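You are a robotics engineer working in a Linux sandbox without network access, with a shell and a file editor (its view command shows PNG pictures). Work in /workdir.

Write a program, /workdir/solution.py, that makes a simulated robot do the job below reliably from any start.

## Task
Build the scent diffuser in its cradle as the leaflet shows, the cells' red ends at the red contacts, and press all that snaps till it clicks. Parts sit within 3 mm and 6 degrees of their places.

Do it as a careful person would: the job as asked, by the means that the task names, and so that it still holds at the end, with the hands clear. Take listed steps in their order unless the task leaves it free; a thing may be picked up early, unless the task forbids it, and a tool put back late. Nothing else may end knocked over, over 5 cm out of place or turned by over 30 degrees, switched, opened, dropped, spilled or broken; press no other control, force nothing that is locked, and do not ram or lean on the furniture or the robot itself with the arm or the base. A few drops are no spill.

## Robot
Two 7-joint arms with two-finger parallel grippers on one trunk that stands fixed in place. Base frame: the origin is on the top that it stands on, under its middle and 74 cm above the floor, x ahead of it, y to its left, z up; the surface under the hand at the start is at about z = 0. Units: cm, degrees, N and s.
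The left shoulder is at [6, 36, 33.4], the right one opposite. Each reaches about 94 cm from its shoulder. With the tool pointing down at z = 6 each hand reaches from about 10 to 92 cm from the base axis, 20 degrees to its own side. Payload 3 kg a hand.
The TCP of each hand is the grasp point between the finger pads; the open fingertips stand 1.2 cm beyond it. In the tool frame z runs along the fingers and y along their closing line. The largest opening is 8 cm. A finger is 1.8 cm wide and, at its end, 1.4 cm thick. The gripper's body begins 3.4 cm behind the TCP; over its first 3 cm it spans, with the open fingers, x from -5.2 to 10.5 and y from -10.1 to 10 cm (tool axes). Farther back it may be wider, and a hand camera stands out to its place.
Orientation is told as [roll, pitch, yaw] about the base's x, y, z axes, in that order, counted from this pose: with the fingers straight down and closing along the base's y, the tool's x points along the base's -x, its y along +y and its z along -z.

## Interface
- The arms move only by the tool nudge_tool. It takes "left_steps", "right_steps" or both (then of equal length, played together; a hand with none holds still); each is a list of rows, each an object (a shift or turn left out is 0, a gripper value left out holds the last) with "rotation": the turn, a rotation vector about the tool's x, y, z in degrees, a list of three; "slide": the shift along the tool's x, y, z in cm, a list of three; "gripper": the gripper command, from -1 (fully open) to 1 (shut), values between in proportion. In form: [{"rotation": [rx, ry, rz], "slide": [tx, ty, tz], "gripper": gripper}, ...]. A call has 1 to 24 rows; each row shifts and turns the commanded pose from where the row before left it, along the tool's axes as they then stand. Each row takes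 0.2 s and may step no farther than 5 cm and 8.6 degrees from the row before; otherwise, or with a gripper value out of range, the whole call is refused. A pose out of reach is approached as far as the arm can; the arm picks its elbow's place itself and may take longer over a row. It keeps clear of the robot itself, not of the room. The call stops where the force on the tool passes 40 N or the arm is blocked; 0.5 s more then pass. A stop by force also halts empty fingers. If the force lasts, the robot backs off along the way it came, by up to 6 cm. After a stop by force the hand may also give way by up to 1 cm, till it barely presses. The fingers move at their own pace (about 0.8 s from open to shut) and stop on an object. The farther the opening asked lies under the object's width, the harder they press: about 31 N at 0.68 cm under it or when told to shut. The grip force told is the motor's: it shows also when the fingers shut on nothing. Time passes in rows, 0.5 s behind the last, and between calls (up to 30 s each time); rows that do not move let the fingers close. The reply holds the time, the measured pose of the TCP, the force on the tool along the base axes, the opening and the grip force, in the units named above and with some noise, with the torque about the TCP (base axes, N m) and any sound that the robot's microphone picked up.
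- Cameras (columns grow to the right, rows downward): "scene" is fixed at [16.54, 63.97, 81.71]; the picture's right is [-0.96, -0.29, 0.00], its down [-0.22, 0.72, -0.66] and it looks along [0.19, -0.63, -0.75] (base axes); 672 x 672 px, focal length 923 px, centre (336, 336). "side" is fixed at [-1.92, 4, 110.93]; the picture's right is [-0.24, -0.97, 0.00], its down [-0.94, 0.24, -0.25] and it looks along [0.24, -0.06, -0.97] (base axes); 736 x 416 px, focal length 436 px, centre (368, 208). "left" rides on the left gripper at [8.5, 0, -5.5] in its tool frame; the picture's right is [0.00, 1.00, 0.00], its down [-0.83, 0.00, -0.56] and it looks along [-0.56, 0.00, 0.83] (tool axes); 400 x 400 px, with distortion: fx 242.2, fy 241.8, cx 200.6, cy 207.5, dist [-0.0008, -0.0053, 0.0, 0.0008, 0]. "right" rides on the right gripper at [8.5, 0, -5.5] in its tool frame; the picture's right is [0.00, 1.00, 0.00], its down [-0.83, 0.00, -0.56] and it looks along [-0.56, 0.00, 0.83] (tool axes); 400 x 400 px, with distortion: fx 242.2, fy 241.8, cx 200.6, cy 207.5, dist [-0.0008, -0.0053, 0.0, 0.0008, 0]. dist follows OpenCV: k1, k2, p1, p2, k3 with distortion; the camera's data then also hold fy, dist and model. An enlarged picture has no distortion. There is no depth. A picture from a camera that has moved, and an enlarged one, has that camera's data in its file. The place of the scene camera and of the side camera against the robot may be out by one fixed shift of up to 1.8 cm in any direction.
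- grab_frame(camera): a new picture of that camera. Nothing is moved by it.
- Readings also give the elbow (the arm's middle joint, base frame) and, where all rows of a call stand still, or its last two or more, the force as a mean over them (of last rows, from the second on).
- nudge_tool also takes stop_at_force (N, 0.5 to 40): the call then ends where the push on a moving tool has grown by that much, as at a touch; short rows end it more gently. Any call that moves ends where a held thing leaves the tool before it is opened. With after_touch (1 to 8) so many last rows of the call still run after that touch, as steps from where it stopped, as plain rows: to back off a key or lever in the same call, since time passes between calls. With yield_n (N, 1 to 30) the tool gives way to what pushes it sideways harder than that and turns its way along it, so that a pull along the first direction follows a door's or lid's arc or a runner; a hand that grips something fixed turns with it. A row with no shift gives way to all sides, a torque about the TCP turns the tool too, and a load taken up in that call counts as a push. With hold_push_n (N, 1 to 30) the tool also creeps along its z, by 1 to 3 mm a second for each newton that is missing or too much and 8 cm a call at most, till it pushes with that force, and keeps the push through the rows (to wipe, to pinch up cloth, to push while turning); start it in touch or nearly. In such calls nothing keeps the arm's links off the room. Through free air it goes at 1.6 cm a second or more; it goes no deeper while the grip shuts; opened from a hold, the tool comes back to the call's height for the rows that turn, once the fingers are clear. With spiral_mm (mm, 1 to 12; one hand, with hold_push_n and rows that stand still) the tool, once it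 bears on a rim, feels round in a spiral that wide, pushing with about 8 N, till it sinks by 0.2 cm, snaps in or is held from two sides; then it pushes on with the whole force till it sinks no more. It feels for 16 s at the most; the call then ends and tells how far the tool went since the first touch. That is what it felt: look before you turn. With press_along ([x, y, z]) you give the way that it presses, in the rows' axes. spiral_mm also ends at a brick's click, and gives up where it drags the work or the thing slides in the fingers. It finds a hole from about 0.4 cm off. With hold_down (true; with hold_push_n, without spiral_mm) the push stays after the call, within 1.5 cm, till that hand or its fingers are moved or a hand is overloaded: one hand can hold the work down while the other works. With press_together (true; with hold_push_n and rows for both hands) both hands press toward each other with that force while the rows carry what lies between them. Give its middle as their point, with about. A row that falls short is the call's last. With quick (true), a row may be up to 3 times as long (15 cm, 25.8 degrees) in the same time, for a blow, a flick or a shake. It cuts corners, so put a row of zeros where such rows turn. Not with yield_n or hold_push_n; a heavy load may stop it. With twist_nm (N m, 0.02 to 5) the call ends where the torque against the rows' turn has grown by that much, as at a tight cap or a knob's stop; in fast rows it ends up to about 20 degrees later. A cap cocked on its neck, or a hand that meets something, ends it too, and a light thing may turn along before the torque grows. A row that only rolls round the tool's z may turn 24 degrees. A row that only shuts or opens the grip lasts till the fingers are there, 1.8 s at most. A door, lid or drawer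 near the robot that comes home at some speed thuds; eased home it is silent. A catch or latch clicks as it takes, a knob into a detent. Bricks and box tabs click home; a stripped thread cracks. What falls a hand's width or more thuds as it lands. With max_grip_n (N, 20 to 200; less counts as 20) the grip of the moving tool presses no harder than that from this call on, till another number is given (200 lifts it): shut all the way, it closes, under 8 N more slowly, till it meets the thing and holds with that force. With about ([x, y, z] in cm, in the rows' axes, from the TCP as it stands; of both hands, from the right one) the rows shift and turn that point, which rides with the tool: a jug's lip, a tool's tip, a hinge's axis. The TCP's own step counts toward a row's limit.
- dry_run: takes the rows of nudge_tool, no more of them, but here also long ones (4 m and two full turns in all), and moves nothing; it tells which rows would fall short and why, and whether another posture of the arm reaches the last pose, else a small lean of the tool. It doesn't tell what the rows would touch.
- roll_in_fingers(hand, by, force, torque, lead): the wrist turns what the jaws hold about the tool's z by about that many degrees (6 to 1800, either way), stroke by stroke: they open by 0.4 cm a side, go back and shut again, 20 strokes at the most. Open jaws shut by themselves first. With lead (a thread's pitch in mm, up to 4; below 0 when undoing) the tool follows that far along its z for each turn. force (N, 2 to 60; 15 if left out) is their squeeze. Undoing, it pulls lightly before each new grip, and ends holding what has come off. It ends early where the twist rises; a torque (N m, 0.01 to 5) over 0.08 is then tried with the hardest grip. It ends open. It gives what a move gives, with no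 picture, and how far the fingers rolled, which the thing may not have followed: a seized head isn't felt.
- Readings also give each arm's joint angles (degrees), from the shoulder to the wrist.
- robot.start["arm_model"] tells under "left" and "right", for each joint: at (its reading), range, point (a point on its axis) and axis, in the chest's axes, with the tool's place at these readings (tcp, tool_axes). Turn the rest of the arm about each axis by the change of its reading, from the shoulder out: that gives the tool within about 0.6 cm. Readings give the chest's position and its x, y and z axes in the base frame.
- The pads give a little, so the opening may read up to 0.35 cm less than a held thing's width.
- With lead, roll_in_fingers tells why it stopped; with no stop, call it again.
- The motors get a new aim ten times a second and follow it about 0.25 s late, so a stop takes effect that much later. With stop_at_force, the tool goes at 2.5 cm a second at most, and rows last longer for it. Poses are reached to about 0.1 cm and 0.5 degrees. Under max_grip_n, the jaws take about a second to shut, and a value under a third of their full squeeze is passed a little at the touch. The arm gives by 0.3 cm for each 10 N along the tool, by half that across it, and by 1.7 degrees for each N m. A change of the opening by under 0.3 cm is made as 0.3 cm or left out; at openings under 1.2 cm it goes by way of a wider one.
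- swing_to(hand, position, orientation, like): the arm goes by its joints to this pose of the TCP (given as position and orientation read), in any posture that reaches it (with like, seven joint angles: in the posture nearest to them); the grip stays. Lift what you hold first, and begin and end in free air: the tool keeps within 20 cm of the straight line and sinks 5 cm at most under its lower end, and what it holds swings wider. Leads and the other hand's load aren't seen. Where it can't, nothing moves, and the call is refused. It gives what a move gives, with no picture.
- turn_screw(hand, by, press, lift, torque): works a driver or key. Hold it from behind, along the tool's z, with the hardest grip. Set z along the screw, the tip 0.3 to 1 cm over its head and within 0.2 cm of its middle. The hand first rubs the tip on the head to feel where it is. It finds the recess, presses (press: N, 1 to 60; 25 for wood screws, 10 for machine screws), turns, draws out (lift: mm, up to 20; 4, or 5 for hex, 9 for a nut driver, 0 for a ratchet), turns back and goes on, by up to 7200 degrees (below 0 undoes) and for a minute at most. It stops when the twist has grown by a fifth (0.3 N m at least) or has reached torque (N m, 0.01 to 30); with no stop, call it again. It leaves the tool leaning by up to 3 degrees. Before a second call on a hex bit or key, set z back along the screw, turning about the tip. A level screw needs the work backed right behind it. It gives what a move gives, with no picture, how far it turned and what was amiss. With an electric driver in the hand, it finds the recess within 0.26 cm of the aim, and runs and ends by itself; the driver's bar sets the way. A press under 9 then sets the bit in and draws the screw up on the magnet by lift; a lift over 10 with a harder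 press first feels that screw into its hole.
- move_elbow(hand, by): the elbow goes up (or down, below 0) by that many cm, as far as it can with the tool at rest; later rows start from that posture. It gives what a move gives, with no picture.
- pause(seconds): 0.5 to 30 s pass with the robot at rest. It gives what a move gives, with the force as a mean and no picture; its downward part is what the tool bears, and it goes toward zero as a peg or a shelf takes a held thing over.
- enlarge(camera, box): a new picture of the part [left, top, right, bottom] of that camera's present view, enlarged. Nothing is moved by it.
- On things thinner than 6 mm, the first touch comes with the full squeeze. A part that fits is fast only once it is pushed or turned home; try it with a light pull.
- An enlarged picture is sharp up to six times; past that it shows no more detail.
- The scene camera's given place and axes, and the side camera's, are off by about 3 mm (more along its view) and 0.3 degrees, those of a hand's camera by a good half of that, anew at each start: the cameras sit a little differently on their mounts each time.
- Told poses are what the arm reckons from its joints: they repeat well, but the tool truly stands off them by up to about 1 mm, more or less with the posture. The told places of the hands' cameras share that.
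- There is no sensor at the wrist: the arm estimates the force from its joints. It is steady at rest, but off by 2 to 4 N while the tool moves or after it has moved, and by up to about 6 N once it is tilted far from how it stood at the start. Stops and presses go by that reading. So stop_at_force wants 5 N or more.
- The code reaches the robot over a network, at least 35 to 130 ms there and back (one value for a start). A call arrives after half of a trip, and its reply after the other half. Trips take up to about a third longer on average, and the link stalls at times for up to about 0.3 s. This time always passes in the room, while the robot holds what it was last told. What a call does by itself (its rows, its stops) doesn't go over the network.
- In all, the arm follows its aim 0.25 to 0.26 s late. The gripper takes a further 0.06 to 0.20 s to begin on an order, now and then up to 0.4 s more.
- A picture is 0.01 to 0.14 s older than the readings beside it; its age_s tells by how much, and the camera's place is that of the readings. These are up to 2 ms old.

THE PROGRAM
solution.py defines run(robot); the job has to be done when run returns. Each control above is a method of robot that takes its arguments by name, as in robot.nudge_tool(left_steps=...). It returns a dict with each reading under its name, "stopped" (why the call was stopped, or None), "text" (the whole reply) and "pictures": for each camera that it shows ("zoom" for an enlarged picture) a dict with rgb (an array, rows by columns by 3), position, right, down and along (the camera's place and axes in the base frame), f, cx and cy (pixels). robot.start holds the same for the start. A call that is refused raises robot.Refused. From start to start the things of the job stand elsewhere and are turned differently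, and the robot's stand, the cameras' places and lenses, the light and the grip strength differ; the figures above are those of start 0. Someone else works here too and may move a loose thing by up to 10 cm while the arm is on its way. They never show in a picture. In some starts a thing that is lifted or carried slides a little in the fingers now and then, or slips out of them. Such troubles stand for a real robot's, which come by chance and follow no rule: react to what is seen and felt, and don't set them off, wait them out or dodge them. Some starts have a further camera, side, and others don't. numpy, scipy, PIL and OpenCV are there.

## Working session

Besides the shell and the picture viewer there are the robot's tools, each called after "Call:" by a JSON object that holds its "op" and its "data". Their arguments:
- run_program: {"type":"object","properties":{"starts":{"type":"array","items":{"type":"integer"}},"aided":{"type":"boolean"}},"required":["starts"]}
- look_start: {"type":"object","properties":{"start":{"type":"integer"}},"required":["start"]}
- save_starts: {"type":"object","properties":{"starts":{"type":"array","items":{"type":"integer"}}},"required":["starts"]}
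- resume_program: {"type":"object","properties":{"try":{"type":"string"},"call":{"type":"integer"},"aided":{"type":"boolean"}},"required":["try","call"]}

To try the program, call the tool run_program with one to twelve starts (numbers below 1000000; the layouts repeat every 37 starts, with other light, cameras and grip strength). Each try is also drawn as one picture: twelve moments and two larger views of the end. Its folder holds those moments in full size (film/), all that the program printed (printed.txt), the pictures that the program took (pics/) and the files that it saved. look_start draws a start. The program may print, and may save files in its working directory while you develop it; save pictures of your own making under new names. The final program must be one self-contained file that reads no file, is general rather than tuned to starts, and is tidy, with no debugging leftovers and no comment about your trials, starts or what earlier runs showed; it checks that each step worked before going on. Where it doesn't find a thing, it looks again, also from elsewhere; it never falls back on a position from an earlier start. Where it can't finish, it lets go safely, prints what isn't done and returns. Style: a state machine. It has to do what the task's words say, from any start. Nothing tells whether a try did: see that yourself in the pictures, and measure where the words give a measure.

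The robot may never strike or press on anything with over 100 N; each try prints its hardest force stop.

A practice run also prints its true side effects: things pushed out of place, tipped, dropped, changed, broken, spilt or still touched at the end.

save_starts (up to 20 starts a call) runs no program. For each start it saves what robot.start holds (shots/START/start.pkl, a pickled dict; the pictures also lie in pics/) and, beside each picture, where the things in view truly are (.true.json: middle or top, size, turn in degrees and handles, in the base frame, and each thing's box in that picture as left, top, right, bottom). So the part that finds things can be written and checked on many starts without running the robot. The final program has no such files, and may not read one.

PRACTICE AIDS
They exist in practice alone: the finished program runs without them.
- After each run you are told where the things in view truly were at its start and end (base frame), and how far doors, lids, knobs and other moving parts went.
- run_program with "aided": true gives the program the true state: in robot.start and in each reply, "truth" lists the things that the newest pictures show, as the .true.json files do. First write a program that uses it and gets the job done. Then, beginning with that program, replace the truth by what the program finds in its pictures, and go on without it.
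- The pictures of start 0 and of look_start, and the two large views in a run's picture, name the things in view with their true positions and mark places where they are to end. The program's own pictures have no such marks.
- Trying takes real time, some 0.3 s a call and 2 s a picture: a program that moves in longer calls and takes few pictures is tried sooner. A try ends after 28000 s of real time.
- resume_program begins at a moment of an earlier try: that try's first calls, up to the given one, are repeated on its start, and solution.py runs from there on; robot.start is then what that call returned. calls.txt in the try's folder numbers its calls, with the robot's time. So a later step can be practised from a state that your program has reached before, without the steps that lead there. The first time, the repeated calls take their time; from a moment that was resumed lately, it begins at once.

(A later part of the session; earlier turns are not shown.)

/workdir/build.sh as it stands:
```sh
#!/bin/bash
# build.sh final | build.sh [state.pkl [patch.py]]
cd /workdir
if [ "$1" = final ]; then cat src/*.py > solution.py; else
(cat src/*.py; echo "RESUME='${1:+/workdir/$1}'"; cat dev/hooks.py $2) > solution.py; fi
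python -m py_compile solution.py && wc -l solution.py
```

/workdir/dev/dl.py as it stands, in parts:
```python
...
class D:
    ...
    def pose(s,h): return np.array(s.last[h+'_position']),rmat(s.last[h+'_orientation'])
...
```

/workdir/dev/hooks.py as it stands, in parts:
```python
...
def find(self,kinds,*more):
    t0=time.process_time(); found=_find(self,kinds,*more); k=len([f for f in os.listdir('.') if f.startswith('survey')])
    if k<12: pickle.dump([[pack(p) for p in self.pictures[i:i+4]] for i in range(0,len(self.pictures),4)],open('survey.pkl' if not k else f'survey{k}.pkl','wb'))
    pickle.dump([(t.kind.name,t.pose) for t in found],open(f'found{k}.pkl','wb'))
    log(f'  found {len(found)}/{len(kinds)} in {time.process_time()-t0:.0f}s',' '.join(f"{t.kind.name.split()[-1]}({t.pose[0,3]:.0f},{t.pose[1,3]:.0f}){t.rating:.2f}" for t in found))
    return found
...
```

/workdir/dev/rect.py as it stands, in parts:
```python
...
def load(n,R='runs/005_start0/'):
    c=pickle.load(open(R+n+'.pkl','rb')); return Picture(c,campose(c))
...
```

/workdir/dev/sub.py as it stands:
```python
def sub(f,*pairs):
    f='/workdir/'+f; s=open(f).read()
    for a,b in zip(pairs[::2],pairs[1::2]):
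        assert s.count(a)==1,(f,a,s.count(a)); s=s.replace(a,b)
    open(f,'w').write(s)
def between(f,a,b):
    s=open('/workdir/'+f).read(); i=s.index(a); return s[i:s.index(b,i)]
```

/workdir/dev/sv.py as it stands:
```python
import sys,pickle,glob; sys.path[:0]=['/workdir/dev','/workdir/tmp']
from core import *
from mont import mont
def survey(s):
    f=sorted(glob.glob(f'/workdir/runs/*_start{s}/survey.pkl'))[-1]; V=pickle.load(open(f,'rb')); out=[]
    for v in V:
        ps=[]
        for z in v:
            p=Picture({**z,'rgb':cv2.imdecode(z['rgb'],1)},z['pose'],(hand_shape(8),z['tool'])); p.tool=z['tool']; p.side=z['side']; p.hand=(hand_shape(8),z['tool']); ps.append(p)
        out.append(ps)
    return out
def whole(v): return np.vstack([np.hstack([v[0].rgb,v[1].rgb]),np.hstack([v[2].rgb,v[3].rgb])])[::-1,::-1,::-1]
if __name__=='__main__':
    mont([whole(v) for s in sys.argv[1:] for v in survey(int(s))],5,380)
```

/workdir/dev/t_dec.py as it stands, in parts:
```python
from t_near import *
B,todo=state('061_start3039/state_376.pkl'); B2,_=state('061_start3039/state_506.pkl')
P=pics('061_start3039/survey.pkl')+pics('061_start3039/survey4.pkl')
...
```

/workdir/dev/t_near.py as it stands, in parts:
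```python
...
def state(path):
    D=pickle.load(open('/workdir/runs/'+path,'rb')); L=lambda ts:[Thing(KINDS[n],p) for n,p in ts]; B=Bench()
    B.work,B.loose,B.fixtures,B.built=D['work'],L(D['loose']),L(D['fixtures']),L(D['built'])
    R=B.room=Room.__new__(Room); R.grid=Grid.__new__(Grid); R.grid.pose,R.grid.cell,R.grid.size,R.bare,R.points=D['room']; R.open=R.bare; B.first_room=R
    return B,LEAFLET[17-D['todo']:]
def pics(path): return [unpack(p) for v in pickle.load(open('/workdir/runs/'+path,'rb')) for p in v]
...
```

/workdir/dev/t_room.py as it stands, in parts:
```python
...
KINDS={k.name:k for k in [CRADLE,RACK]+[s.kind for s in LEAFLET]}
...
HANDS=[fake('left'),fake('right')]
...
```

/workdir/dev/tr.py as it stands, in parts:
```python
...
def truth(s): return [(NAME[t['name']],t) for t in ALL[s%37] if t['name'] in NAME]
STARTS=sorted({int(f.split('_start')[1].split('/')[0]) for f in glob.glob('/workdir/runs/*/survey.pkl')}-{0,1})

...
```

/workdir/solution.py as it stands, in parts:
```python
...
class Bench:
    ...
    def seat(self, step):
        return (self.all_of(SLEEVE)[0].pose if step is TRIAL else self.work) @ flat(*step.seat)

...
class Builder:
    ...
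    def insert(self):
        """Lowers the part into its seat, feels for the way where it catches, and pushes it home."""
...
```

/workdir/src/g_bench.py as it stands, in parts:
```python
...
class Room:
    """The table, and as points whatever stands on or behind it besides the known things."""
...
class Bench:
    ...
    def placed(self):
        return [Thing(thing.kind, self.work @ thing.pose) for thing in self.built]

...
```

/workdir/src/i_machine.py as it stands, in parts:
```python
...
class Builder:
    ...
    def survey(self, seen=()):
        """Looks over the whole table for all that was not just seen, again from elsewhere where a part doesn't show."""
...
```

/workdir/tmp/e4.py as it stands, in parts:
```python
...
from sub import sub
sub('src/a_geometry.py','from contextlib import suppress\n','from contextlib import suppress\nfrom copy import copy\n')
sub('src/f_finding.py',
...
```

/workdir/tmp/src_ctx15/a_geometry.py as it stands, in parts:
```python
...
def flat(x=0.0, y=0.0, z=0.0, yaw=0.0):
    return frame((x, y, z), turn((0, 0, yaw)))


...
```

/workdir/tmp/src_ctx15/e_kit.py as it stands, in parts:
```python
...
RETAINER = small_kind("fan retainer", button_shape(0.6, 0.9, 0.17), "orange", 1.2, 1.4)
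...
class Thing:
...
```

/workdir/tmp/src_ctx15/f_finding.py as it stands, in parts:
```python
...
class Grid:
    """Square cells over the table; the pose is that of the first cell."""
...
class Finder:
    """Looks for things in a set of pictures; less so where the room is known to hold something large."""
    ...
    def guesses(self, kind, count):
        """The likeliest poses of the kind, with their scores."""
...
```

```bash
cd /workdir; cat runs/065_start3022/log.txt | cut -c1-300;  grep -h -A25 "found no way there" runs/049_start1033/log.txt | grep -v '^ *dry' | cut -c1-200 | head -30
```

```text
[array([ 22., -70.,  44.]), array([ 28., -68.,  31.]), array([ 35., -60.,  22.]), array([ 40., -48.,  20.]), array([ 44., -36.,  25.]), array([ 44., -25.,  34.]), array([ 39., -16.,  43.])]
[array([ 22., -71.,  44.]), array([ 38., -57.,  31.]), array([ 40., -45.,  21.]), array([ 39., -38.,  18.]), array([ 41., -33.,  22.]), array([ 42., -24.,  31.]), array([ 39., -16.,  43.])]
   False [22.07 70.44 44.  ] [36.87 -4.33 35.45] [-39.7, 20.9, 100.2, 115.7, 159.8, -32.4, -143.6] 1.1
   True [44.32 -4.46 33.18] [44.3  -4.51 33.13] [-32.3, 15.6, 89.6, 118.2, 139.4, -20.6, -125.1] 1.1
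   True [49.65 -5.11 34.15] [49.65 -5.14 34.16] [-23.9, 10.1, 76.1, 118.1, 131.9, -8.8, -120.8] 1.1
   True [52.18 -6.23 36.72] [52.16 -6.27 36.74] [-14.7, 2.8, 63.6, 122.3, 106.6, 4.6, -95.6] 1.1
   True [52.08 -7.02 39.38] [52.11 -6.99 39.36] [-16.9, -3.1, 62.1, 124.2, 89.4, 16.3, -80.2] 1.1
   True [50.19 -6.37 41.26] [50.17 -6.45 41.28] [-3.3, -8.4, 44.8, 126.3, 71.1, 28.5, -63.9] 1.1
   True [47.52 -3.48 42.26] [47.49 -3.5  42.23] [5.8, -14.2, 32.1, 128.7, 53.2, 40.1, -47.7] 1.1
   True [44.84  1.93 42.7 ] [44.8   1.97 42.69] [11.2, -20.3, 22.6, 130.8, 35.8, 52.9, -32.2] 1.1
   True [42.46  9.63 42.99] [42.42  9.6  42.95] [19.0, -26.2, 11.2, 133.0, 17.7, 64.7, -16.0] 1.1
   True [40.37 19.03 43.27] [40.39 19.03 43.27] [25.7, -32.0, 0.4, 135.1, 0.4, 76.9, -0.4] 1.1
   True [42.16 48.7  43.27] [42.11 48.7  43.23] [-18.7, -32.3, -0.5, 135.3, -0.2, 76.7, 0.2] 1.1
   True [22.21 70.73 43.27] [22.19 70.69 43.22] [-63.0, -32.2, -1.6, 135.2, -0.9, 76.7, 0.8] 1.1
   True [22.07 70.44 44.  ] [22.17 70.45 44.04] [-62.9, -32.5, -1.6, 134.2, -0.8, 78.4, 0.9] 1.1
== step 3 fan retainer call 13 t 592 real 11
END todo 14 call 13 t 592 real 11
cpu 0.319820459 MB 86
  !! set_down: it found no way there; nothing moved call 109 t 126 (array([ 21.97, -70.57,  43.82]), 5.74, [-152.7, 79.2, 131.7, 128.4, -52.8, 113.2, 52.9])
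    005_chassis_carry_held s0.63 n496 p4 d[-0.06  0.03  0.06 -0.05  0.34  0.18]
  carry cost 7.4 stage [ 52.5 -40.5   0. ] [-152.7, 79.2, 131.7, 128.4, -52.8, 113.1, 52.9]
    006_chassis_set_down_held s0.52 n515 p4 d[ 0.12 -0.05  0.02  0.    0.05 -0.05]
    TRUE chassis [44.53 22.89  1.  ] y-150 t0 
  plan chassis right cost 0.2 at [ 52.75 -40.93   1.47] yaw -60 lean 0 final True call 130
    007_chassis_approach_at s0.53 n1473 p4 d[-0.   -0.11 -0.    0.08  0.05 -0.27]
    008_chassis_carry_held s0.49 n1118 p4 d[ 0.   -0.04 -0.11 -0.22 -0.16  0.2 ]
  carry cost 0.1 seat [30.4, 25.3, 18.2, 131.2, -19.1, 25.5, -26.3]
    009_chassis_align_held s0.53 n1135 p4 d[ 0.1  -0.1   0.08 -0.11  0.05 -0.18]
    010_chassis_align_work s0.65 n469 p6 d[ 0.14  0.04 -0.07 -0.05 -0.04 -0.29]
    011_chassis_align_held s0.53 n1082 p4 d[ 0.    0.    0.    0.09 -0.04  0.03]
    012_chassis_check_seat s0.54 n1431 p4 d[-0.06  0.06  0.06 -0.02 -0.09 -0.18]
    TRUE chassis [ 0.   -0.13  1.6 ] y0 t0 
== step 1 fan call 192 t 201 real 596
  plan fan right cost 0.0 at [46.45  2.34  1.4 ] yaw -257 lean 0 final True call 192
    013_fan_approach_at s0.80 n297 p4 d[ 0.13  0.11 -0.09  0.02 -0.07  5.1 ]
    014_fan_carry_held s0.80 n269 p4 d[-0.01 -0.05  0.01 -0.01 -0.02  0.02]
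  carry cost 0.2 seat [46.9, 12.3, 7.5, 152.4, -6.3, 15.4, -29.6]
    015_fan_align_held s0.80 n270 p4 d[-0.06  0.04  0.01  0.14 -0.17  0.13]
    016_fan_align_work s0.45 n765 p4 d[-0.06  0.   -0.04  0.04 -0.05  0.05]
    017_fan_align_held s0.78 n269 p4 d[ 0.02 -0.02  0.01  0.06  0.1   0.12]
    018_fan_align_work s0.46 n690 p4 d[ 0.03 -0.01 -0.05  0.06 -0.01  0.  ]
     # 244  row 14 (right hand): touch  F[-2.6 -3.3 -1.2] w3.92 off[-0.04  0.02  0.05]
     # 245 push 10   F[-5.8 -5.6 15.5] w3.92 off[0.02 0.1  0.01]
    019_fan_check_seat s0.83 n287 p4 d[0.   0.03 0.07 0.03 0.04 0.58]
```

```bash
cd /workdir/dev && cat tr.py | head -12; cat > t_dec2.py <<'E'
from t_near import *
d='061_start3039'
B,todo=state(d+'/state_376.pkl')
found=[Thing(KINDS[n],p) for n,p in pickle.load(open(f'/workdir/runs/{d}/found0.pkl','rb'))]
G=Grid(flat(-10,-105),(95,195),.25)
room=Room(Finder(pics(d+'/survey.pkl'),G),found,HANDS)
print(room.open.mean(),room.bare.mean())
for k in (3,4,6):
    F=Finder(pics(f'{d}/survey{k}.pkl'),G,room)
    print([(round(s,2),p[:2,3].round()) for s,p in F.guesses(RETAINER,4)])
    print([(t.rating,t.pose[:2,3]) for t in F.find([RETAINER],B.placed()+B.fixtures+[t for t in B.loose if t.kind is not RETAINER])])
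E
cd .. && ./build.sh final && cd dev && python t_dec2.py
```

```text
from sv import *
NAME={'diffuser chassis':'chassis','small fan':'fan','fan retainer':'retainer','circuit board':'board','battery cell':'cell','diffuser cover':'cover','battery hatch':'hatch','red key cap':'red cap','green key cap':'green cap','speed knob':'knob','filter pad':'filter','turret cup':'cup','scented tube bundle':'bundle','clear sleeve':'sleeve','vent cap':'vent cap'}
ALL=pickle.load(open('/workdir/tmp/allt.pkl','rb'))
def truth(s): return [(NAME[t['name']],t) for t in ALL[s%37] if t['name'] in NAME]
STARTS=sorted({int(f.split('_start')[1].split('/')[0]) for f in glob.glob('/workdir/runs/*/survey.pkl')}-{0,1})

KN={'chassis':CHASSIS,'fan':FAN,'retainer':RETAINER,'board':BOARD,'cell':CELL,'cover':COVER,'hatch':HATCH,'red cap':RED_CAP,'green cap':GREEN_CAP,'knob':KNOB,'filter':FILTER,'cup':CUP,'bundle':BUNDLE,'sleeve':SLEEVE,'vent cap':VENT_CAP}
2406 solution.py
0.7910752563582643 0.7856294536817102
[(0.24, array([70., 13.])), (0.24, array([77., 26.])), (0.23, array([76., 25.])), (0.23, array([74., 24.]))]
[(0.0442361725217566, array([74.066, 24.133]))]
[(0.26, array([74., -9.])), (0.26, array([77., 24.])), (0.25, array([ 76., -10.])), (0.25, array([74., 24.]))]
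[(0.047160661860462305, array([76.953, -9.886]))]
[(0.26, array([74., -9.])), (0.25, array([76., -9.])), (0.23, array([77., -9.])), (0.23, array([ 32., -48.]))]
[(0.052828138930092194, array([74.765, -8.749]))]
```

```bash
cd /workdir && ./build.sh final && head -50 solution.py; awk 'length>120' solution.py | wc -l; python -m pyflakes solution.py 2>&1 | head; grep -n "open(\|pickle\|imwrite\|truth\|TEST" solution.py
```

```text
2406 solution.py
"""Builds the scent diffuser in its cradle, in the order of the leaflet.

The hand cameras survey the table, and each thing is found by its colour and by fitting its edges to the pictures.
A state machine (Builder) then takes each part through plan, approach, grasp, carry, align, insert, press and check.
A part that no grip can take straight to its seat is stood on the table and taken anew. A snap counts as home at its
click; any other part is looked at in its seat. A part that was moved, has slid or has dropped is looked for again.
"""

import itertools
from collections import Counter
from contextlib import suppress
from copy import copy
from dataclasses import dataclass, field
from functools import cache, cached_property, reduce

import cv2
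import numpy as np
from scipy import ndimage
from scipy.spatial import ConvexHull
from scipy.spatial.transform import Rotation

# ----------------------------------------------------------------------------
# Poses: 4 x 4 matrices, lengths in cm, angles in degrees
# ----------------------------------------------------------------------------

UP = np.array([0.0, 0.0, 1.0])
POINTING_DOWN = np.diag([-1.0, 1.0, -1.0])


def frame(place=(0, 0, 0), axes=np.eye(3)):
    pose = np.eye(4)
    pose[:3, :3], pose[:3, 3] = axes, place
    return pose


def turn(vector):
    return Rotation.from_rotvec(np.array(vector, float), degrees=True).as_matrix()


def turn_of(axes):
    return Rotation.from_matrix(axes).as_rotvec(degrees=True)


def flat(x=0.0, y=0.0, z=0.0, yaw=0.0):
    return frame((x, y, z), turn((0, 0, yaw)))


def inverse(pose):
    return frame(-pose[:3, :3].T @ pose[:3, 3], pose[:3, :3].T)

0
python3.13: No module named pyflakes
```

```bash
cd /workdir && python - <<'E'
import sys; sys.path.insert(0,'dev')
from sub import *
sub('src/a_geometry.py','''click; any other part is looked at in its seat. A part that was moved, has slid or has dropped is looked for again.
''','''click; any other part is looked at in its seat. A part that was moved, has slid or has dropped is looked for again,
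and one that lies on its side is stood up.
''')
E
./build.sh final; cp solution.py tmp/solution_final_066.py
```

```text
2407 solution.py
```

Call:
{"op": "run_program", "data": {"starts": [4000,4003,4006,4009,4012,4015,4018,4021,4024,4027,4030,4033]}}

```text
start 4000: the program ran to its end; ended at 2696 s after 2561 calls; force stops 0; side effects: none; picture: runs/066_start4000/film.png
truly, at the start (base frame, cm): diffuser chassis middle [15.9, 14.4, 1.6], turned -31.0 degrees; small fan middle [49.5, -10.2, 0.5], turned -20.0 degrees; circuit board middle [42.5, 19.3, 1.4], turned 74.0 degrees; filter pad middle [49.5, -22.9, 0.5], turned 169.0 degrees; scented tube bundle middle [41.8, -28.8, 3.4], turned 116.0 degrees; fan retainer middle [21.1, -15.3, 0.5], turned 93.0 degrees; fan retainer middle [37.5, -4.3, 0.5], turned 23.0 degrees; battery cell middle [45.1, 4.2, 0.7], turned -123.0 degrees; battery cell middle [56.8, 13.7, 0.7], turned -82.0 degrees; diffuser cover middle [12.4, -13.7, 1.7], turned -81.0 degrees; battery hatch middle [57.1, 25.9, 0.8], turned -176.0 degrees; speed knob middle [31.4, 24.9, 0.8], turned -155.0 degrees; green key cap middle [35.6, 8.2, 0.6], turned -7.0 degrees; red key cap middle [45.4, -41.0, 0.6], turned 167.0 degrees; turret cup middle [32.6, -27.6, 1.7], turned 82.0 degrees; clear sleeve middle [39.8, -12.8, 2.8], turned -92.0 degrees
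truly, at the end (base frame, cm): diffuser chassis middle [29.5, -6.0, 2.2], turned -90.0 degrees; small fan middle [29.5, -11.6, 2.6], turned -90.0 degrees; circuit board middle [29.5, -6.0, 4.0], turned -91.0 degrees; filter pad middle [29.5, -11.5, 4.9], turned -58.0 degrees; scented tube bundle middle [29.5, -11.6, 8.9], turned 125.0 degrees; battery cell middle [30.6, -0.4, 2.9], turned -90.0 degrees; battery cell middle [28.4, -0.4, 2.9], turned -90.0 degrees; diffuser cover middle [29.5, -6.0, 3.2], turned -91.0 degrees; battery hatch middle [29.5, -0.4, 4.8], turned 89.0 degrees; green key cap middle [28.2, -4.9, 5.1], turned 119.0 degrees; turret cup middle [29.4, -11.5, 6.1], turned 53.0 degrees; clear sleeve middle [29.4, -11.5, 9.7], turned -100.0 degrees; vent cap middle [29.4, -11.5, 13.5], turned -90.0 degrees
chassis, carry: the hand was stopped on its way
chassis, carry: the part is gone from the fingers
chassis, approach: the chassis is not where it was
chassis, align: the hand was stopped over the work
chassis, check: the part doesn't sit right
filter pad, grasp: the fingers didn't get the part
clear sleeve, set_down: the hand was stopped on its way
vent cap, put_back: the hand was stopped on its way
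The diffuser is built.

start 4003: the program ran to its end; ended at 1283 s after 1373 calls; force stops 0; side effects: none; picture: runs/066_start4003/film.png
truly, at the start (base frame, cm): diffuser chassis middle [14.6, 16.6, 1.6], turned 57.0 degrees; small fan middle [17.8, -1.7, 0.5], turned 157.0 degrees; circuit board middle [31.2, 27.9, 1.4], turned -94.0 degrees; filter pad middle [36.9, 0.1, 0.5], turned -164.0 degrees; scented tube bundle middle [30.2, -34.4, 3.4], turned 81.0 degrees; fan retainer middle [46.7, 24.6, 0.5], turned -121.0 degrees; fan retainer middle [47.7, 29.1, 0.5], turned -144.0 degrees; battery cell middle [41.1, 7.2, 0.7], turned 42.0 degrees; battery cell middle [43.7, -0.1, 0.7], turned -81.0 degrees; diffuser cover middle [28.6, -49.0, 1.7], turned -26.0 degrees; battery hatch middle [36.0, 18.5, 0.8], turned -55.0 degrees; speed knob middle [41.4, 36.4, 0.8], turned 9.0 degrees; green key cap middle [29.6, 17.1, 0.6], turned 61.0 degrees; red key cap middle [24.0, 3.6, 0.6], turned -53.0 degrees; turret cup middle [46.3, -40.1, 1.7], turned -114.0 degrees; clear sleeve middle [37.2, -16.8, 2.8], turned -20.0 degrees
truly, at the end (base frame, cm): diffuser chassis middle [29.5, -6.0, 2.2], turned -90.0 degrees; circuit board middle [29.6, -6.1, 4.0], turned -90.0 degrees; filter pad middle [29.5, -11.5, 4.9], turned -35.0 degrees; scented tube bundle middle [29.5, -11.6, 8.9], turned 54.0 degrees; fan retainer middle [31.1, -13.1, 3.6], turned 150.0 degrees; fan retainer middle [27.9, -9.9, 3.6], turned 126.0 degrees; battery cell middle [28.4, -0.4, 2.9], turned -90.0 degrees; battery cell middle [30.6, -0.4, 2.9], turned -90.0 degrees; diffuser cover middle [29.5, -6.0, 3.2], turned -90.0 degrees; battery hatch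 middle [29.5, -0.4, 4.8], turned -90.0 degrees; speed knob middle [30.4, -6.1, 5.3], turned 129.0 degrees; green key cap middle [28.2, -5.0, 5.1], turned 152.0 degrees; red key cap middle [28.3, -7.2, 5.1], turned -158.0 degrees; turret cup middle [29.5, -11.5, 6.1], turned -18.0 degrees; clear sleeve middle [29.5, -11.5, 9.7], turned 114.0 degrees; vent cap middle [29.5, -11.5, 13.5], turned -162.0 degrees
The diffuser is built.

start 4006: the program ran to its end; ended at 2914 s after 2786 calls; force stops 0; side effects: none; picture: runs/066_start4006/film.png
truly, at the start (base frame, cm): diffuser chassis middle [19.3, 5.2, 1.6], turned -55.0 degrees; small fan middle [46.7, 16.3, 0.5], turned -97.0 degrees; circuit board middle [49.5, 6.2, 1.4], turned -125.0 degrees; filter pad middle [50.4, -44.9, 0.5], turned 61.0 degrees; scented tube bundle middle [43.3, -58.2, 3.4], turned 96.0 degrees; fan retainer middle [19.0, -19.7, 0.5], turned -44.0 degrees; fan retainer middle [53.9, -35.6, 0.5], turned -157.0 degrees; battery cell middle [34.7, -7.9, 0.7], turned -118.0 degrees; battery cell middle [41.8, -4.3, 0.7], turned -6.0 degrees; diffuser cover middle [23.3, -56.2, 1.7], turned 126.0 degrees; battery hatch middle [37.3, -21.7, 0.8], turned -167.0 degrees; speed knob middle [48.8, -61.3, 0.8], turned 2.0 degrees; green key cap middle [20.2, -28.5, 0.6], turned 106.0 degrees; red key cap middle [27.2, -40.1, 0.6], turned -6.0 degrees; turret cup middle [29.6, -74.4, 1.7], turned 123.0 degrees; clear sleeve middle [50.0, -21.4, 2.8], turned -89.0 degrees
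truly, at the end (base frame, cm): diffuser chassis middle [29.6, -26.0, 2.2], turned -90.0 degrees; small fan middle [29.5, -31.5, 2.6], turned -180.0 degrees; circuit board middle [29.6, -26.0, 4.0], turned -90.0 degrees; filter pad middle [29.5, -31.6, 4.9], turned -128.0 degrees; scented tube bundle middle [29.7, -31.6, 8.9], turned 126.0 degrees; fan retainer middle [31.2, -33.1, 3.6], turned -12.0 degrees; battery cell middle [30.7, -20.4, 2.9], turned -90.0 degrees; battery cell middle [28.5, -20.4, 3.0], turned -90.0 degrees; diffuser cover middle [29.6, -26.0, 3.2], turned -90.0 degrees; battery hatch middle [29.6, -20.4, 4.8], turned -90.0 degrees; speed knob middle [30.4, -26.0, 5.3], turned 29.0 degrees; green key cap middle [28.3, -24.9, 5.1], turned 26.0 degrees; red key cap middle [28.3, -27.1, 5.1], turned 100.0 degrees; turret cup middle [29.6, -31.5, 6.1], turned -162.0 degrees; clear sleeve middle [29.6, -31.5, 9.7], turned 103.0 degrees; vent cap middle [29.6, -31.5, 13.5], turned -162.0 degrees
.00000000e+00, -8.80937184e-17,
         2.64281155e-16],
       [-7.19339800e-01, -1.49975978e-32,  6.94658370e-01,
        -6.80995865e-01],
       [ 0.00000000e+00,  0.00000000e+00,  0.00000000e+00,
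         1.00000000e+00]]), width=1.2, final=False), Grip(pose=array([[-5.87785252e-01,  1.22464680e-16, -8.09016994e-01,
         4.50000000e-01],
       [-7.19829328e-17, -1.00000000e+00, -9.90760073e-17,
         2.97228022e-16],
       [-8.09016994e-01, -1.49975978e-32,  5.87785252e-01,
        -6.33457598e-01],
       [ 0.00000000e+00,  0.00000000e+00,  0.00000000e+00,
         1.00000000e+00]]), width=1.2, final=False)], marks=(), side_marks=(), rests=(array([[1., 0., 0., 0.],
       [0., 1., 0., 0.],
       [0., 0., 1., 0.],
       [0., 0., 0., 1.]]), array([[ 2.22044605e-16,  0.00000000e+00,  1.00000000e+00,
        -4.50000000e-01],
       [ 0.00000000e+00,  1.00000000e+00,  0.00000000e+00,
         0.00000000e+00],
       [-1.00000000e+00,  0.00000000e+00,  2.22044605e-16,
         6.00000000e-01],
       [ 0.00000000e+00,  0.00000000e+00,  0.00000000e+00,
         1.00000000e+00]]), array([[-1.0000000e+00,  0.0000000e+00,  1.2246468e-16,  0.0000000e+00],
       [ 0.0000000e+00,  1.0000000e+00,  0.0000000e+00,  0.0000000e+00],
       [-1.2246468e-16,  0.0000000e+00, -1.0000000e+00,  9.0000000e-01],
       [ 0.0000000e+00,  0.0000000e+00,  0.0000000e+00,  1.0000000e+00]])), squashed=0, grip_force=200, tumbles=True) is not in list
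circuit board, approach: the circuit board is not where it was
cell, carry: the hand was stopped on its way
cover, carry: the hand was stopped on its way
green key cap, approach: no way to the place
green key cap, approach: no way to the place
green key cap, grasp: the fingers didn't get round the part
green key cap, approach: no way to the place
green key cap, approach: no way to the place
green key cap, approach: no way to the place
green key cap, approach: no way to the place
green key cap, plan: no way to take the part
green key cap, approach: no way to the place
green key cap, approach: no way to the place
green key cap, approach: no way to the place
green key cap, grasp: the fingers didn't get round the part
green key cap, approach: no way to the place
green key cap, approach: no way to the place
green key cap, approach: no way to the place
green key cap, align: the hand didn't get over the seat
filter pad, carry: the hand was stopped on its way
vent cap, align: the part has slid in the fingers
The diffuser is built.

start 4009: the program ran to its end; ended at 1548 s after 1652 calls; force stops 0; side effects: none; picture: runs/066_start4009/film.png
truly, at the start (base frame, cm): diffuser chassis middle [13.3, 14.6, 1.6], turned -155.0 degrees; small fan middle [43.4, 7.8, 0.5], turned 60.0 degrees; circuit board middle [31.3, 35.9, 1.4], turned -66.0 degrees; filter pad middle [44.2, -7.2, 0.5], turned 99.0 degrees; scented tube bundle middle [31.8, -33.3, 3.4], turned 95.0 degrees; fan retainer middle [42.6, 2.2, 0.5], turned 43.0 degrees; fan retainer middle [55.2, 32.4, 0.5], turned 152.0 degrees; battery cell middle [34.9, 20.7, 0.7], turned 10.0 degrees; battery cell middle [42.6, 18.6, 0.7], turned 87.0 degrees; diffuser cover middle [16.4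, -18.3, 1.7], turned -15.0 degrees; battery hatch middle [36.7, 45.4, 0.8], turned 105.0 degrees; speed knob middle [27.2, 22.9, 0.8], turned 14.0 degrees; green key cap middle [31.9, -17.4, 0.6], turned -69.0 degrees; red key cap middle [37.6, 4.8, 0.6], turned -70.0 degrees; turret cup middle [15.5, -3.5, 1.7], turned -128.0 degrees; clear sleeve middle [60.9, -27.9, 2.8], turned 96.0 degrees
truly, at the end (base frame, cm): diffuser chassis middle [29.5, 4.0, 2.2], turned -90.0 degrees; small fan middle [29.6, -1.4, 2.6], turned 90.0 degrees; circuit board middle [29.6, 4.0, 4.0], turned -89.0 degrees; filter pad middle [29.6, -1.5, 4.9], turned 102.0 degrees; scented tube bundle middle [29.6, -1.5, 8.9], turned 54.0 degrees; fan retainer middle [31.1, -3.1, 3.6], turned 72.0 degrees; fan retainer middle [27.9, 0.1, 3.6], turned 62.0 degrees; battery cell middle [30.6, 9.6, 2.9], turned -90.0 degrees; battery cell middle [28.4, 9.6, 2.9], turned -90.0 degrees; diffuser cover middle [29.5, 4.0, 3.2], turned -90.0 degrees; battery hatch middle [29.5, 9.6, 4.8], turned -90.0 degrees; speed knob middle [30.4, 4.0, 5.3], turned 120.0 degrees; green key cap middle [28.3, 5.1, 5.1], turned 6.0 degrees; red key cap middle [28.3, 2.9, 5.1], turned 6.0 degrees; turret cup middle [29.6, -1.5, 6.1], turned -18.0 degrees; clear sleeve middle [29.6, -1.5, 9.7], turned -66.0 degrees
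cover, approach: the cover is not where it was
clear sleeve, approach: no way to the place
The diffuser is built.

start 4012: the program ran to its end; ended at 1702 s after 1630 calls; force stops 0; side effects: none; picture: runs/066_start4012/film.png
truly, at the start (base frame, cm): diffuser chassis middle [9.1, 15.3, 1.6], turned -176.0 degrees; small fan middle [44.4, 26.7, 0.5], turned 160.0 degrees; circuit board middle [29.5, 33.6, 1.4], turned 69.0 degrees; filter pad middle [38.2, 1.8, 0.5], turned -102.0 degrees; scented tube bundle middle [32.5, -29.7, 3.4], turned 113.0 degrees; fan retainer middle [41.9, -11.1, 0.5], turned -23.0 degrees; fan retainer middle [24.5, 15.0, 0.5], turned 5.0 degrees; battery cell middle [29.6, 13.4, 0.7], turned -163.0 degrees; battery cell middle [48.6, 17.9, 0.7], turned -68.0 degrees; diffuser cover middle [50.1, -35.2, 1.7], turned 21.0 degrees; battery hatch middle [46.0, 2.1, 0.8], turned -141.0 degrees; speed knob middle [36.5, -13.2, 0.8], turned 64.0 degrees; green key cap middle [31.2, -7.6, 0.6], turned 121.0 degrees; red key cap middle [36.5, 6.5, 0.6], turned -87.0 degrees; turret cup middle [23.8, -30.1, 1.7], turned -153.0 degrees; clear sleeve middle [34.2, -19.4, 2.8], turned 83.0 degrees
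truly, at the end (base frame, cm): diffuser chassis middle [24.5, -1.0, 2.2], turned -90.0 degrees; small fan middle [24.6, -6.4, 2.6], turned 90.0 degrees; circuit board middle [24.6, -0.9, 4.0], turned -90.0 degrees; filter pad middle [24.6, -6.5, 4.9], turned -12.0 degrees; scented tube bundle middle [24.5, -6.5, 8.9], turned 55.0 degrees; battery cell middle [25.6, 4.6, 2.9], turned -90.0 degrees; battery cell middle [23.4, 4.6, 2.9], turned -90.0 degrees; diffuser cover middle [24.5, -1.0, 3.2], turned -90.0 degrees; battery hatch middle [24.6, 4.6, 4.8], turned -90.0 degrees; speed knob middle [25.4, -0.9, 5.3], turned -26.0 degrees; green key cap middle [23.3, 0.2, 5.1], turned 76.0 degrees; red key cap middle [23.3, -2.0, 5.1], turned -163.0 degrees; turret cup middle [24.5, -6.5, 6.1], turned 126.0 degrees; clear sleeve middle [24.5, -6.5, 9.7], turned -64.0 degrees; vent cap middle [24.5, -6.5, 13.5], turned -162.0 degrees
chassis, carry: the hand was stopped on its way
turret cup, carry: the hand was stopped on its way
The diffuser is built.

start 4015: the program ran to its end; ended at 1571 s after 1677 calls; force stops 0; side effects: none; picture: runs/066_start4015/film.png
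truly, at the start (base frame, cm): diffuser chassis middle [26.1, 19.6, 1.6], turned -167.0 degrees; small fan middle [50.4, -22.1, 0.5], turned 97.0 degrees; circuit board middle [45.7, 29.2, 1.4], turned -153.0 degrees; filter pad middle [39.1, -17.4, 0.5], turned -115.0 degrees; scented tube bundle middle [40.7, -42.6, 3.4], turned 95.0 degrees; fan retainer middle [24.4, 11.3, 0.5], turned -98.0 degrees; fan retainer middle [54.3, 28.2, 0.5], turned 50.0 degrees; battery cell middle [39.2, 7.9, 0.7], turned 133.0 degrees; battery cell middle [40.0, -5.8, 0.7], turned -138.0 degrees; diffuser cover middle [23.1, -26.5, 1.7], turned -48.0 degrees; battery hatch middle [41.8, 18.0, 0.8], turned -123.0 degrees; speed knob middle [48.7, 18.5, 0.8], turned 13.0 degrees; green key cap middle [47.1, -12.8, 0.6], turned -86.0 degrees; red key cap middle [44.2, 2.9, 0.6], turned 88.0 degrees; turret cup middle [41.9, -29.2, 1.7], turned -157.0 degrees; clear sleeve middle [52.0, -34.6, 2.8], turned -71.0 degrees
truly, at the end (base frame, cm): diffuser chassis middle [29.6, -5.9, 2.2], turned -90.0 degrees; small fan middle [29.5, -11.4, 2.6], turned -90.0 degrees; circuit board middle [29.6, -6.0, 4.0], turned -90.0 degrees; filter pad middle [29.6, -11.5, 4.9], turned -78.0 degrees; scented tube bundle middle [29.7, -11.5, 8.9], turned 125.0 degrees; fan retainer middle [28.0, -9.8, 3.6], turned -52.0 degrees; battery cell middle [28.4, -0.3, 2.9], turned -90.0 degrees; battery cell middle [30.7, -0.3, 2.9], turned -90.0 degrees; diffuser cover middle [29.6, -5.9, 3.2], turned -90.0 degrees; battery hatch middle [29.5, -0.3, 4.8], turned -90.0 degrees; speed knob middle [30.4, -6.0, 5.3], turned -77.0 degrees; green key cap middle [28.3, -4.9, 5.1], turned -10.0 degrees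; red key cap middle [28.3, -7.1, 5.1], turned 43.0 degrees; turret cup middle [29.6, -11.4, 6.1], turned -162.0 degrees; clear sleeve middle [29.6, -11.4, 9.7], turned -120.0 degrees; vent cap middle [29.6, -11.4, 13.5], turned -162.0 degrees
fan retainer, carry: the hand was stopped on its way
vent cap, put_back: the hand was stopped on its way
The diffuser is built.

start 4018: the program ran to its end; ended at 1370 s after 1456 calls; force stops 0; side effects: none; picture: runs/066_start4018/film.png
truly, at the start (base frame, cm): diffuser chassis middle [9.4, 14.2, 1.6], turned -115.0 degrees; small fan middle [51.1, 5.5, 0.5], turned 91.0 degrees; circuit board middle [46.8, 31.2, 1.4], turned -96.0 degrees; filter pad middle [43.6, -22.1, 0.5], turned 5.0 degrees; scented tube bundle middle [30.1, -33.5, 3.4], turned 63.0 degrees; fan retainer middle [48.5, 25.1, 0.5], turned -161.0 degrees; fan retainer middle [35.9, -8.6, 0.5], turned 56.0 degrees; battery cell middle [33.7, 19.5, 0.7], turned -23.0 degrees; battery cell middle [41.9, 13.8, 0.7], turned -12.0 degrees; diffuser cover middle [15.3, -11.4, 1.7], turned -159.0 degrees; battery hatch middle [36.8, 35.7, 0.8], turned 67.0 degrees; speed knob middle [20.2, 12.5, 0.8], turned -21.0 degrees; green key cap middle [44.8, 6.1, 0.6], turned -160.0 degrees; red key cap middle [24.0, 18.8, 0.6], turned 114.0 degrees; turret cup middle [21.7, 0.5, 1.7], turned -21.0 degrees; clear sleeve middle [43.6, -11.5, 2.8], turned -101.0 degrees
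truly, at the end (base frame, cm): diffuser chassis middle [29.5, 4.0, 2.2], turned -90.0 degrees; small fan middle [29.6, -1.4, 2.6], turned 180.0 degrees; circuit board middle [29.6, 4.1, 4.0], turned -90.0 degrees; filter pad middle [29.6, -1.5, 4.9], turned 29.0 degrees; scented tube bundle middle [29.5, -1.5, 8.9], turned 54.0 degrees; battery cell middle [28.4, 9.6, 2.9], turned -91.0 degrees; battery cell middle [30.6, 9.6, 2.9], turned -90.0 degrees; diffuser cover middle [29.5, 4.0, 3.2], turned -90.0 degrees; battery hatch middle [29.6, 9.6, 4.8], turned -90.0 degrees; speed knob middle [30.4, 4.1, 5.3], turned 129.0 degrees; green key cap middle [28.3, 5.2, 5.1], turned -145.0 degrees; red key cap middle [28.3, 3.0, 5.1], turned 99.0 degrees; turret cup middle [29.5, -1.5, 6.1], turned 54.0 degrees; clear sleeve middle [29.5, -1.5, 9.7], turned 112.0 degrees; vent cap middle [29.5, -1.5, 13.5], turned -90.0 degrees
The diffuser is built.

start 4021: the program ran to its end; ended at 1401 s after 1521 calls; force stops 0; side effects: none; picture: runs/066_start4021/film.png
truly, at the start (base frame, cm): diffuser chassis middle [16.6, 16.7, 1.6], turned 25.0 degrees; small fan middle [23.4, 36.9, 0.5], turned -133.0 degrees; circuit board middle [41.6, 45.4, 1.4], turned 85.0 degrees; filter pad middle [44.8, -19.3, 0.5], turned -175.0 degrees; scented tube bundle middle [34.6, -17.7, 3.4], turned 111.0 degrees; fan retainer middle [44.8, 11.3, 0.5], turned -42.0 degrees; fan retainer middle [18.1, 26.4, 0.5], turned 79.0 degrees; battery cell middle [42.5, 4.1, 0.7], turned 58.0 degrees; battery cell middle [40.8, 16.2, 0.7], turned 31.0 degrees; diffuser cover middle [22.4, -22.2, 1.7], turned -84.0 degrees; battery hatch middle [36.2, 33.8,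 0.8], turned -107.0 degrees; speed knob middle [32.3, 23.1, 0.8], turned -75.0 degrees; green key cap middle [37.0, -3.4, 0.6], turned -110.0 degrees; red key cap middle [23.5, 3.8, 0.6], turned -7.0 degrees; turret cup middle [41.2, -35.4, 1.7], turned -17.0 degrees; clear sleeve middle [44.9, -11.6, 2.8], turned -115.0 degrees
truly, at the end (base frame, cm): diffuser chassis middle [29.5, 4.0, 2.2], turned -90.0 degrees; small fan middle [29.5, -1.6, 2.6], turned 180.0 degrees; circuit board middle [29.5, 3.9, 4.0], turned -90.0 degrees; filter pad middle [29.5, -1.6, 4.9], turned -155.0 degrees; scented tube bundle middle [29.5, -1.7, 8.9], turned 54.0 degrees; battery cell middle [28.4, 9.6, 2.9], turned -90.0 degrees; battery cell middle [30.6, 9.6, 3.0], turned -90.0 degrees; diffuser cover middle [29.5, 3.9, 3.2], turned -90.0 degrees; battery hatch middle [29.5, 9.5, 4.8], turned -90.0 degrees; speed knob middle [30.3, 3.9, 5.3], turned -119.0 degrees; green key cap middle [28.2, 5.0, 5.1], turned -169.0 degrees; red key cap middle [28.2, 2.8, 5.1], turned 68.0 degrees; turret cup middle [29.5, -1.6, 6.1], turned -18.0 degrees; clear sleeve middle [29.5, -1.6, 9.7], turned 101.0 degrees; vent cap middle [29.5, -1.6, 13.5], turned 54.0 degrees
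The diffuser is built.

start 4024: the program ran to its end; ended at 1901 s after 1612 calls; force stops 2, the hardest at 46 N; side effects: none; picture: runs/066_start4024/film.png
truly, at the start (base frame, cm): diffuser chassis middle [33.1, 49.1, 1.6], turned 36.0 degrees; small fan middle [16.8, 2.4, 0.5], turned 179.0 degrees; circuit board middle [39.6, 33.5, 1.4], turned -103.0 degrees; filter pad middle [13.2, -25.2, 0.5], turned -117.0 degrees; scented tube bundle middle [27.5, -25.1, 3.4], turned 118.0 degrees; fan retainer middle [60.2, 35.0, 0.5], turned 139.0 degrees; fan retainer middle [38.8, 17.5, 0.5], turned 81.0 degrees; battery cell middle [40.2, 11.8, 0.7], turned -169.0 degrees; battery cell middle [35.6, 26.9, 0.7], turned 147.0 degrees; diffuser cover middle [17.2, -10.0, 1.7], turned 147.0 degrees; battery hatch middle [19.4, 32.8, 0.8], turned -39.0 degrees; speed knob middle [36.8, -7.7, 0.8], turned 176.0 degrees; green key cap middle [34.4, 18.7, 0.6], turned 168.0 degrees; red key cap middle [33.2, 13.9, 0.6], turned 121.0 degrees; turret cup middle [32.7, -1.7, 1.7], turned -94.0 degrees; clear sleeve middle [49.5, -26.6, 2.8], turned -155.0 degrees
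truly, at the end (base frame, cm): diffuser chassis middle [24.5, 9.0, 2.2], turned -90.0 degrees; small fan middle [24.6, 3.5, 2.6], turned -90.0 degrees; circuit board middle [24.5, 9.0, 4.0], turned -90.0 degrees; scented tube bundle middle [24.5, 3.4, 8.9], turned 54.0 degrees; fan retainer middle [22.9, 5.1, 3.6], turned 93.0 degrees; battery cell middle [25.6, 14.6, 2.9], turned -90.0 degrees; battery cell middle [23.4, 14.6, 2.9], turned -90.0 degrees; diffuser cover middle [24.5, 9.0, 3.2], turned -90.0 degrees; battery hatch middle [24.5, 14.6, 4.8], turned -90.0 degrees; speed knob middle [25.3, 9.0, 5.3], turned -109.0 degrees; turret cup middle [24.5, 3.5, 6.1], turned -162.0 degrees; clear sleeve middle [24.5, 3.5, 9.7], turned -30.0 degrees; vent cap middle [24.5, 3.5, 13.5], turned -162.0 degrees; parts tray middle [32.0, 71.5, 1.2], turned -90.0 degrees
fan retainer, grasp: the fingers didn't get round the part
fan retainer, grasp: the fingers didn't get round the part
fan retainer, approach: the hand was stopped on its way
fan retainer, grasp: the fingers didn't get round the part
fan retainer, grasp: the fingers didn't get round the part
fan retainer, grasp: the fingers didn't get round the part
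fan retainer, grasp: the fingers didn't get round the part
fan retainer, approach: no way to the place
fan retainer, grasp: the fingers didn't get round the part
fan retainer, grasp: the fingers didn't get round the part
filter pad, approach: no way to the place
filter pad, grasp: the fingers didn't get round the part
filter pad, approach: no way to the place
The diffuser is built.

start 4027: the program ran to its end; ended at 1494 s after 1576 calls; force stops 0; side effects: none; picture: runs/066_start4027/film.png
truly, at the start (base frame, cm): diffuser chassis middle [27.7, 34.0, 1.6], turned -74.0 degrees; small fan middle [21.9, 13.8, 0.5], turned 125.0 degrees; circuit board middle [39.5, 47.9, 1.4], turned -51.0 degrees; filter pad middle [38.4, 15.9, 0.5], turned 110.0 degrees; scented tube bundle middle [28.7, -28.3, 3.4], turned 55.0 degrees; fan retainer middle [36.7, 20.8, 0.5], turned -20.0 degrees; fan retainer middle [43.9, 30.2, 0.5], turned 44.0 degrees; battery cell middle [38.2, 27.3, 0.7], turned -48.0 degrees; battery cell middle [45.7, 40.2, 0.7], turned -93.0 degrees; diffuser cover middle [11.0, -15.9, 1.7], turned -57.0 degrees; battery hatch middle [58.4, 37.5, 0.8], turned -113.0 degrees; speed knob middle [45.6, 34.1, 0.8], turned -95.0 degrees; green key cap middle [41.9, 2.3, 0.6], turned -162.0 degrees; red key cap middle [43.7, 10.3, 0.6], turned -34.0 degrees; turret cup middle [50.0, -20.5, 1.7], turned 175.0 degrees; clear sleeve middle [40.6, -27.2, 2.8], turned -139.0 degrees
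truly, at the end (base frame, cm): diffuser chassis middle [29.5, 9.0, 2.2], turned -90.0 degrees; small fan middle [29.5, 3.6, 2.6], turned 0.0 degrees; circuit board middle [29.5, 9.1, 4.0], turned -91.0 degrees; filter pad middle [29.6, 3.6, 4.9], turned -112.0 degrees; scented tube bundle middle [29.4, 3.5, 8.9], turned 53.0 degrees; fan retainer middle [27.9, 5.1, 3.6], turned -16.0 degrees; battery cell middle [30.6, 14.6, 2.9], turned -90.0 degrees; battery cell middle [28.4, 14.6, 2.9], turned -90.0 degrees; diffuser cover middle [29.5, 9.0, 3.2], turned -90.0 degrees; battery hatch middle [29.6, 14.6, 4.8], turned 91.0 degrees; speed knob middle [30.3, 9.1, 5.3], turned -20.0 degrees; turret cup middle [29.5, 3.5, 6.1], turned -90.0 degrees; clear sleeve middle [29.5, 3.5, 9.7], turned -68.0 degrees; vent cap middle [29.5, 3.5, 13.5], turned -19.0 degrees; wedge cap middle [33.5, 71.6, 1.0], turned -125.0 degrees; wedge cap middle [33.3, 65.0, 1.0], turned -30.0 degrees
clear sleeve, approach: the clear sleeve is not where it was
vent cap, carry: the hand was stopped on its way
The diffuser is built.

start 4030: the program ran to its end; ended at 1318 s after 1583 calls; force stops 0; side effects: none; picture: runs/066_start4030/film.png
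truly, at the start (base frame, cm): diffuser chassis middle [19.7, 29.7, 1.6], turned 68.0 degrees; small fan middle [46.5, 2.4, 0.5], turned 108.0 degrees; circuit board middle [41.7, 48.9, 1.4], turned 77.0 degrees; filter pad middle [19.5, 1.8, 0.5], turned -35.0 degrees; scented tube bundle middle [38.2, -31.6, 3.4], turned 71.0 degrees; fan retainer middle [18.3, 7.6, 0.5], turned -114.0 degrees; fan retainer middle [37.3, 30.8, 0.5], turned 103.0 degrees; battery cell middle [43.5, 18.8, 0.7], turned -51.0 degrees; battery cell middle [42.4, 25.6, 0.7], turned 171.0 degrees; diffuser cover middle [15.9, -15.4, 1.7], turned -34.0 degrees; battery hatch middle [35.3, 19.5, 0.8], turned -70.0 degrees; speed knob middle [57.5, 28.5, 0.8], turned 88.0 degrees; green key cap middle [20.4, 12.0, 0.6], turned 9.0 degrees; red key cap middle [33.3, 30.5, 0.6], turned 69.0 degrees; turret cup middle [38.5, 6.6, 1.7], turned -133.0 degrees; clear sleeve middle [40.7, -21.7, 2.8], turned 24.0 degrees
truly, at the end (base frame, cm): diffuser chassis middle [29.5, 4.1, 2.2], turned -90.0 degrees; small fan middle [29.5, -1.4, 2.6], turned 90.0 degrees; circuit board middle [29.6, 4.1, 4.0], turned -90.0 degrees; filter pad middle [29.5, -1.4, 4.9], turned -54.0 degrees; scented tube bundle middle [29.5, -1.5, 8.9], turned 126.0 degrees; fan retainer middle [27.9, 0.2, 3.6], turned -137.0 degrees; battery cell middle [28.4, 9.7, 2.9], turned -90.0 degrees; battery cell middle [30.6, 9.7, 2.9], turned -90.0 degrees; diffuser cover middle [29.5, 4.1, 3.2], turned -90.0 degrees; battery hatch middle [29.6, 9.7, 4.8], turned -90.0 degrees; speed knob middle [30.4, 4.1, 5.3], turned -31.0 degrees; green key cap middle [28.3, 5.2, 5.1], turned 99.0 degrees; red key cap middle [28.3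, 3.0, 5.1], turned -67.0 degrees; turret cup middle [29.5, -1.4, 6.1], turned -90.0 degrees; clear sleeve middle [29.5, -1.4, 9.7], turned -76.0 degrees; vent cap middle [29.5, -1.4, 13.5], turned -19.0 degrees
chassis, approach: no way to the place
The diffuser is built.

start 4033: the program ran to its end; ended at 1254 s after 1363 calls; force stops 0; side effects: none; picture: runs/066_start4033/film.png
truly, at the start (base frame, cm): diffuser chassis middle [15.6, 13.9, 1.6], turned 117.0 degrees; small fan middle [48.7, 0.5, 0.5], turned 138.0 degrees; circuit board middle [31.3, 12.1, 1.4], turned -80.0 degrees; filter pad middle [10.3, -16.5, 0.5], turned -90.0 degrees; scented tube bundle middle [47.0, -35.9, 3.4], turned 119.0 degrees; fan retainer middle [42.5, -5.5, 0.5], turned -102.0 degrees; fan retainer middle [53.1, 12.9, 0.5], turned -128.0 degrees; battery cell middle [43.0, 8.9, 0.7], turned 102.0 degrees; battery cell middle [42.7, 16.7, 0.7], turned 81.0 degrees; diffuser cover middle [30.3, -39.5, 1.7], turned 75.0 degrees; battery hatch middle [53.3, 27.5, 0.8], turned -177.0 degrees; speed knob middle [47.1, -11.5, 0.8], turned -176.0 degrees; green key cap middle [51.7, 18.9, 0.6], turned -67.0 degrees; red key cap middle [36.6, -0.7, 0.6], turned 150.0 degrees; turret cup middle [59.2, -31.3, 1.7], turned 145.0 degrees; clear sleeve middle [43.7, -20.0, 2.8], turned -44.0 degrees
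truly, at the end (base frame, cm): diffuser chassis middle [29.5, -6.0, 2.2], turned -90.0 degrees; small fan middle [29.6, -11.5, 2.6], turned 90.0 degrees; circuit board middle [29.5, -6.0, 4.0], turned -89.0 degrees; scented tube bundle middle [29.6, -11.3, 8.9], turned -90.0 degrees; fan retainer middle [31.1, -13.1, 3.6], turned -176.0 degrees; fan retainer middle [27.9, -9.9, 3.6], turned 67.0 degrees; battery cell middle [28.4, -0.4, 2.9], turned -90.0 degrees; battery cell middle [30.6, -0.4, 2.9], turned -90.0 degrees; diffuser cover middle [29.5, -6.0, 3.2], turned -90.0 degrees; battery hatch middle [29.5, -0.4, 4.8], turned 90.0 degrees; speed knob middle [30.3, -6.0, 5.3], turned 154.0 degrees; green key cap middle [28.2, -4.9, 5.1], turned -56.0 degrees; red key cap middle [28.3, -7.1, 5.1], turned -135.0 degrees; turret cup middle [29.6, -11.5, 6.1], turned -161.0 degrees; clear sleeve middle [29.6, -11.5, 9.7], turned 137.0 degrees; vent cap middle [29.6, -11.5, 13.5], turned -89.0 degrees
green key cap, carry: the hand was stopped on its way
The diffuser is built.
```

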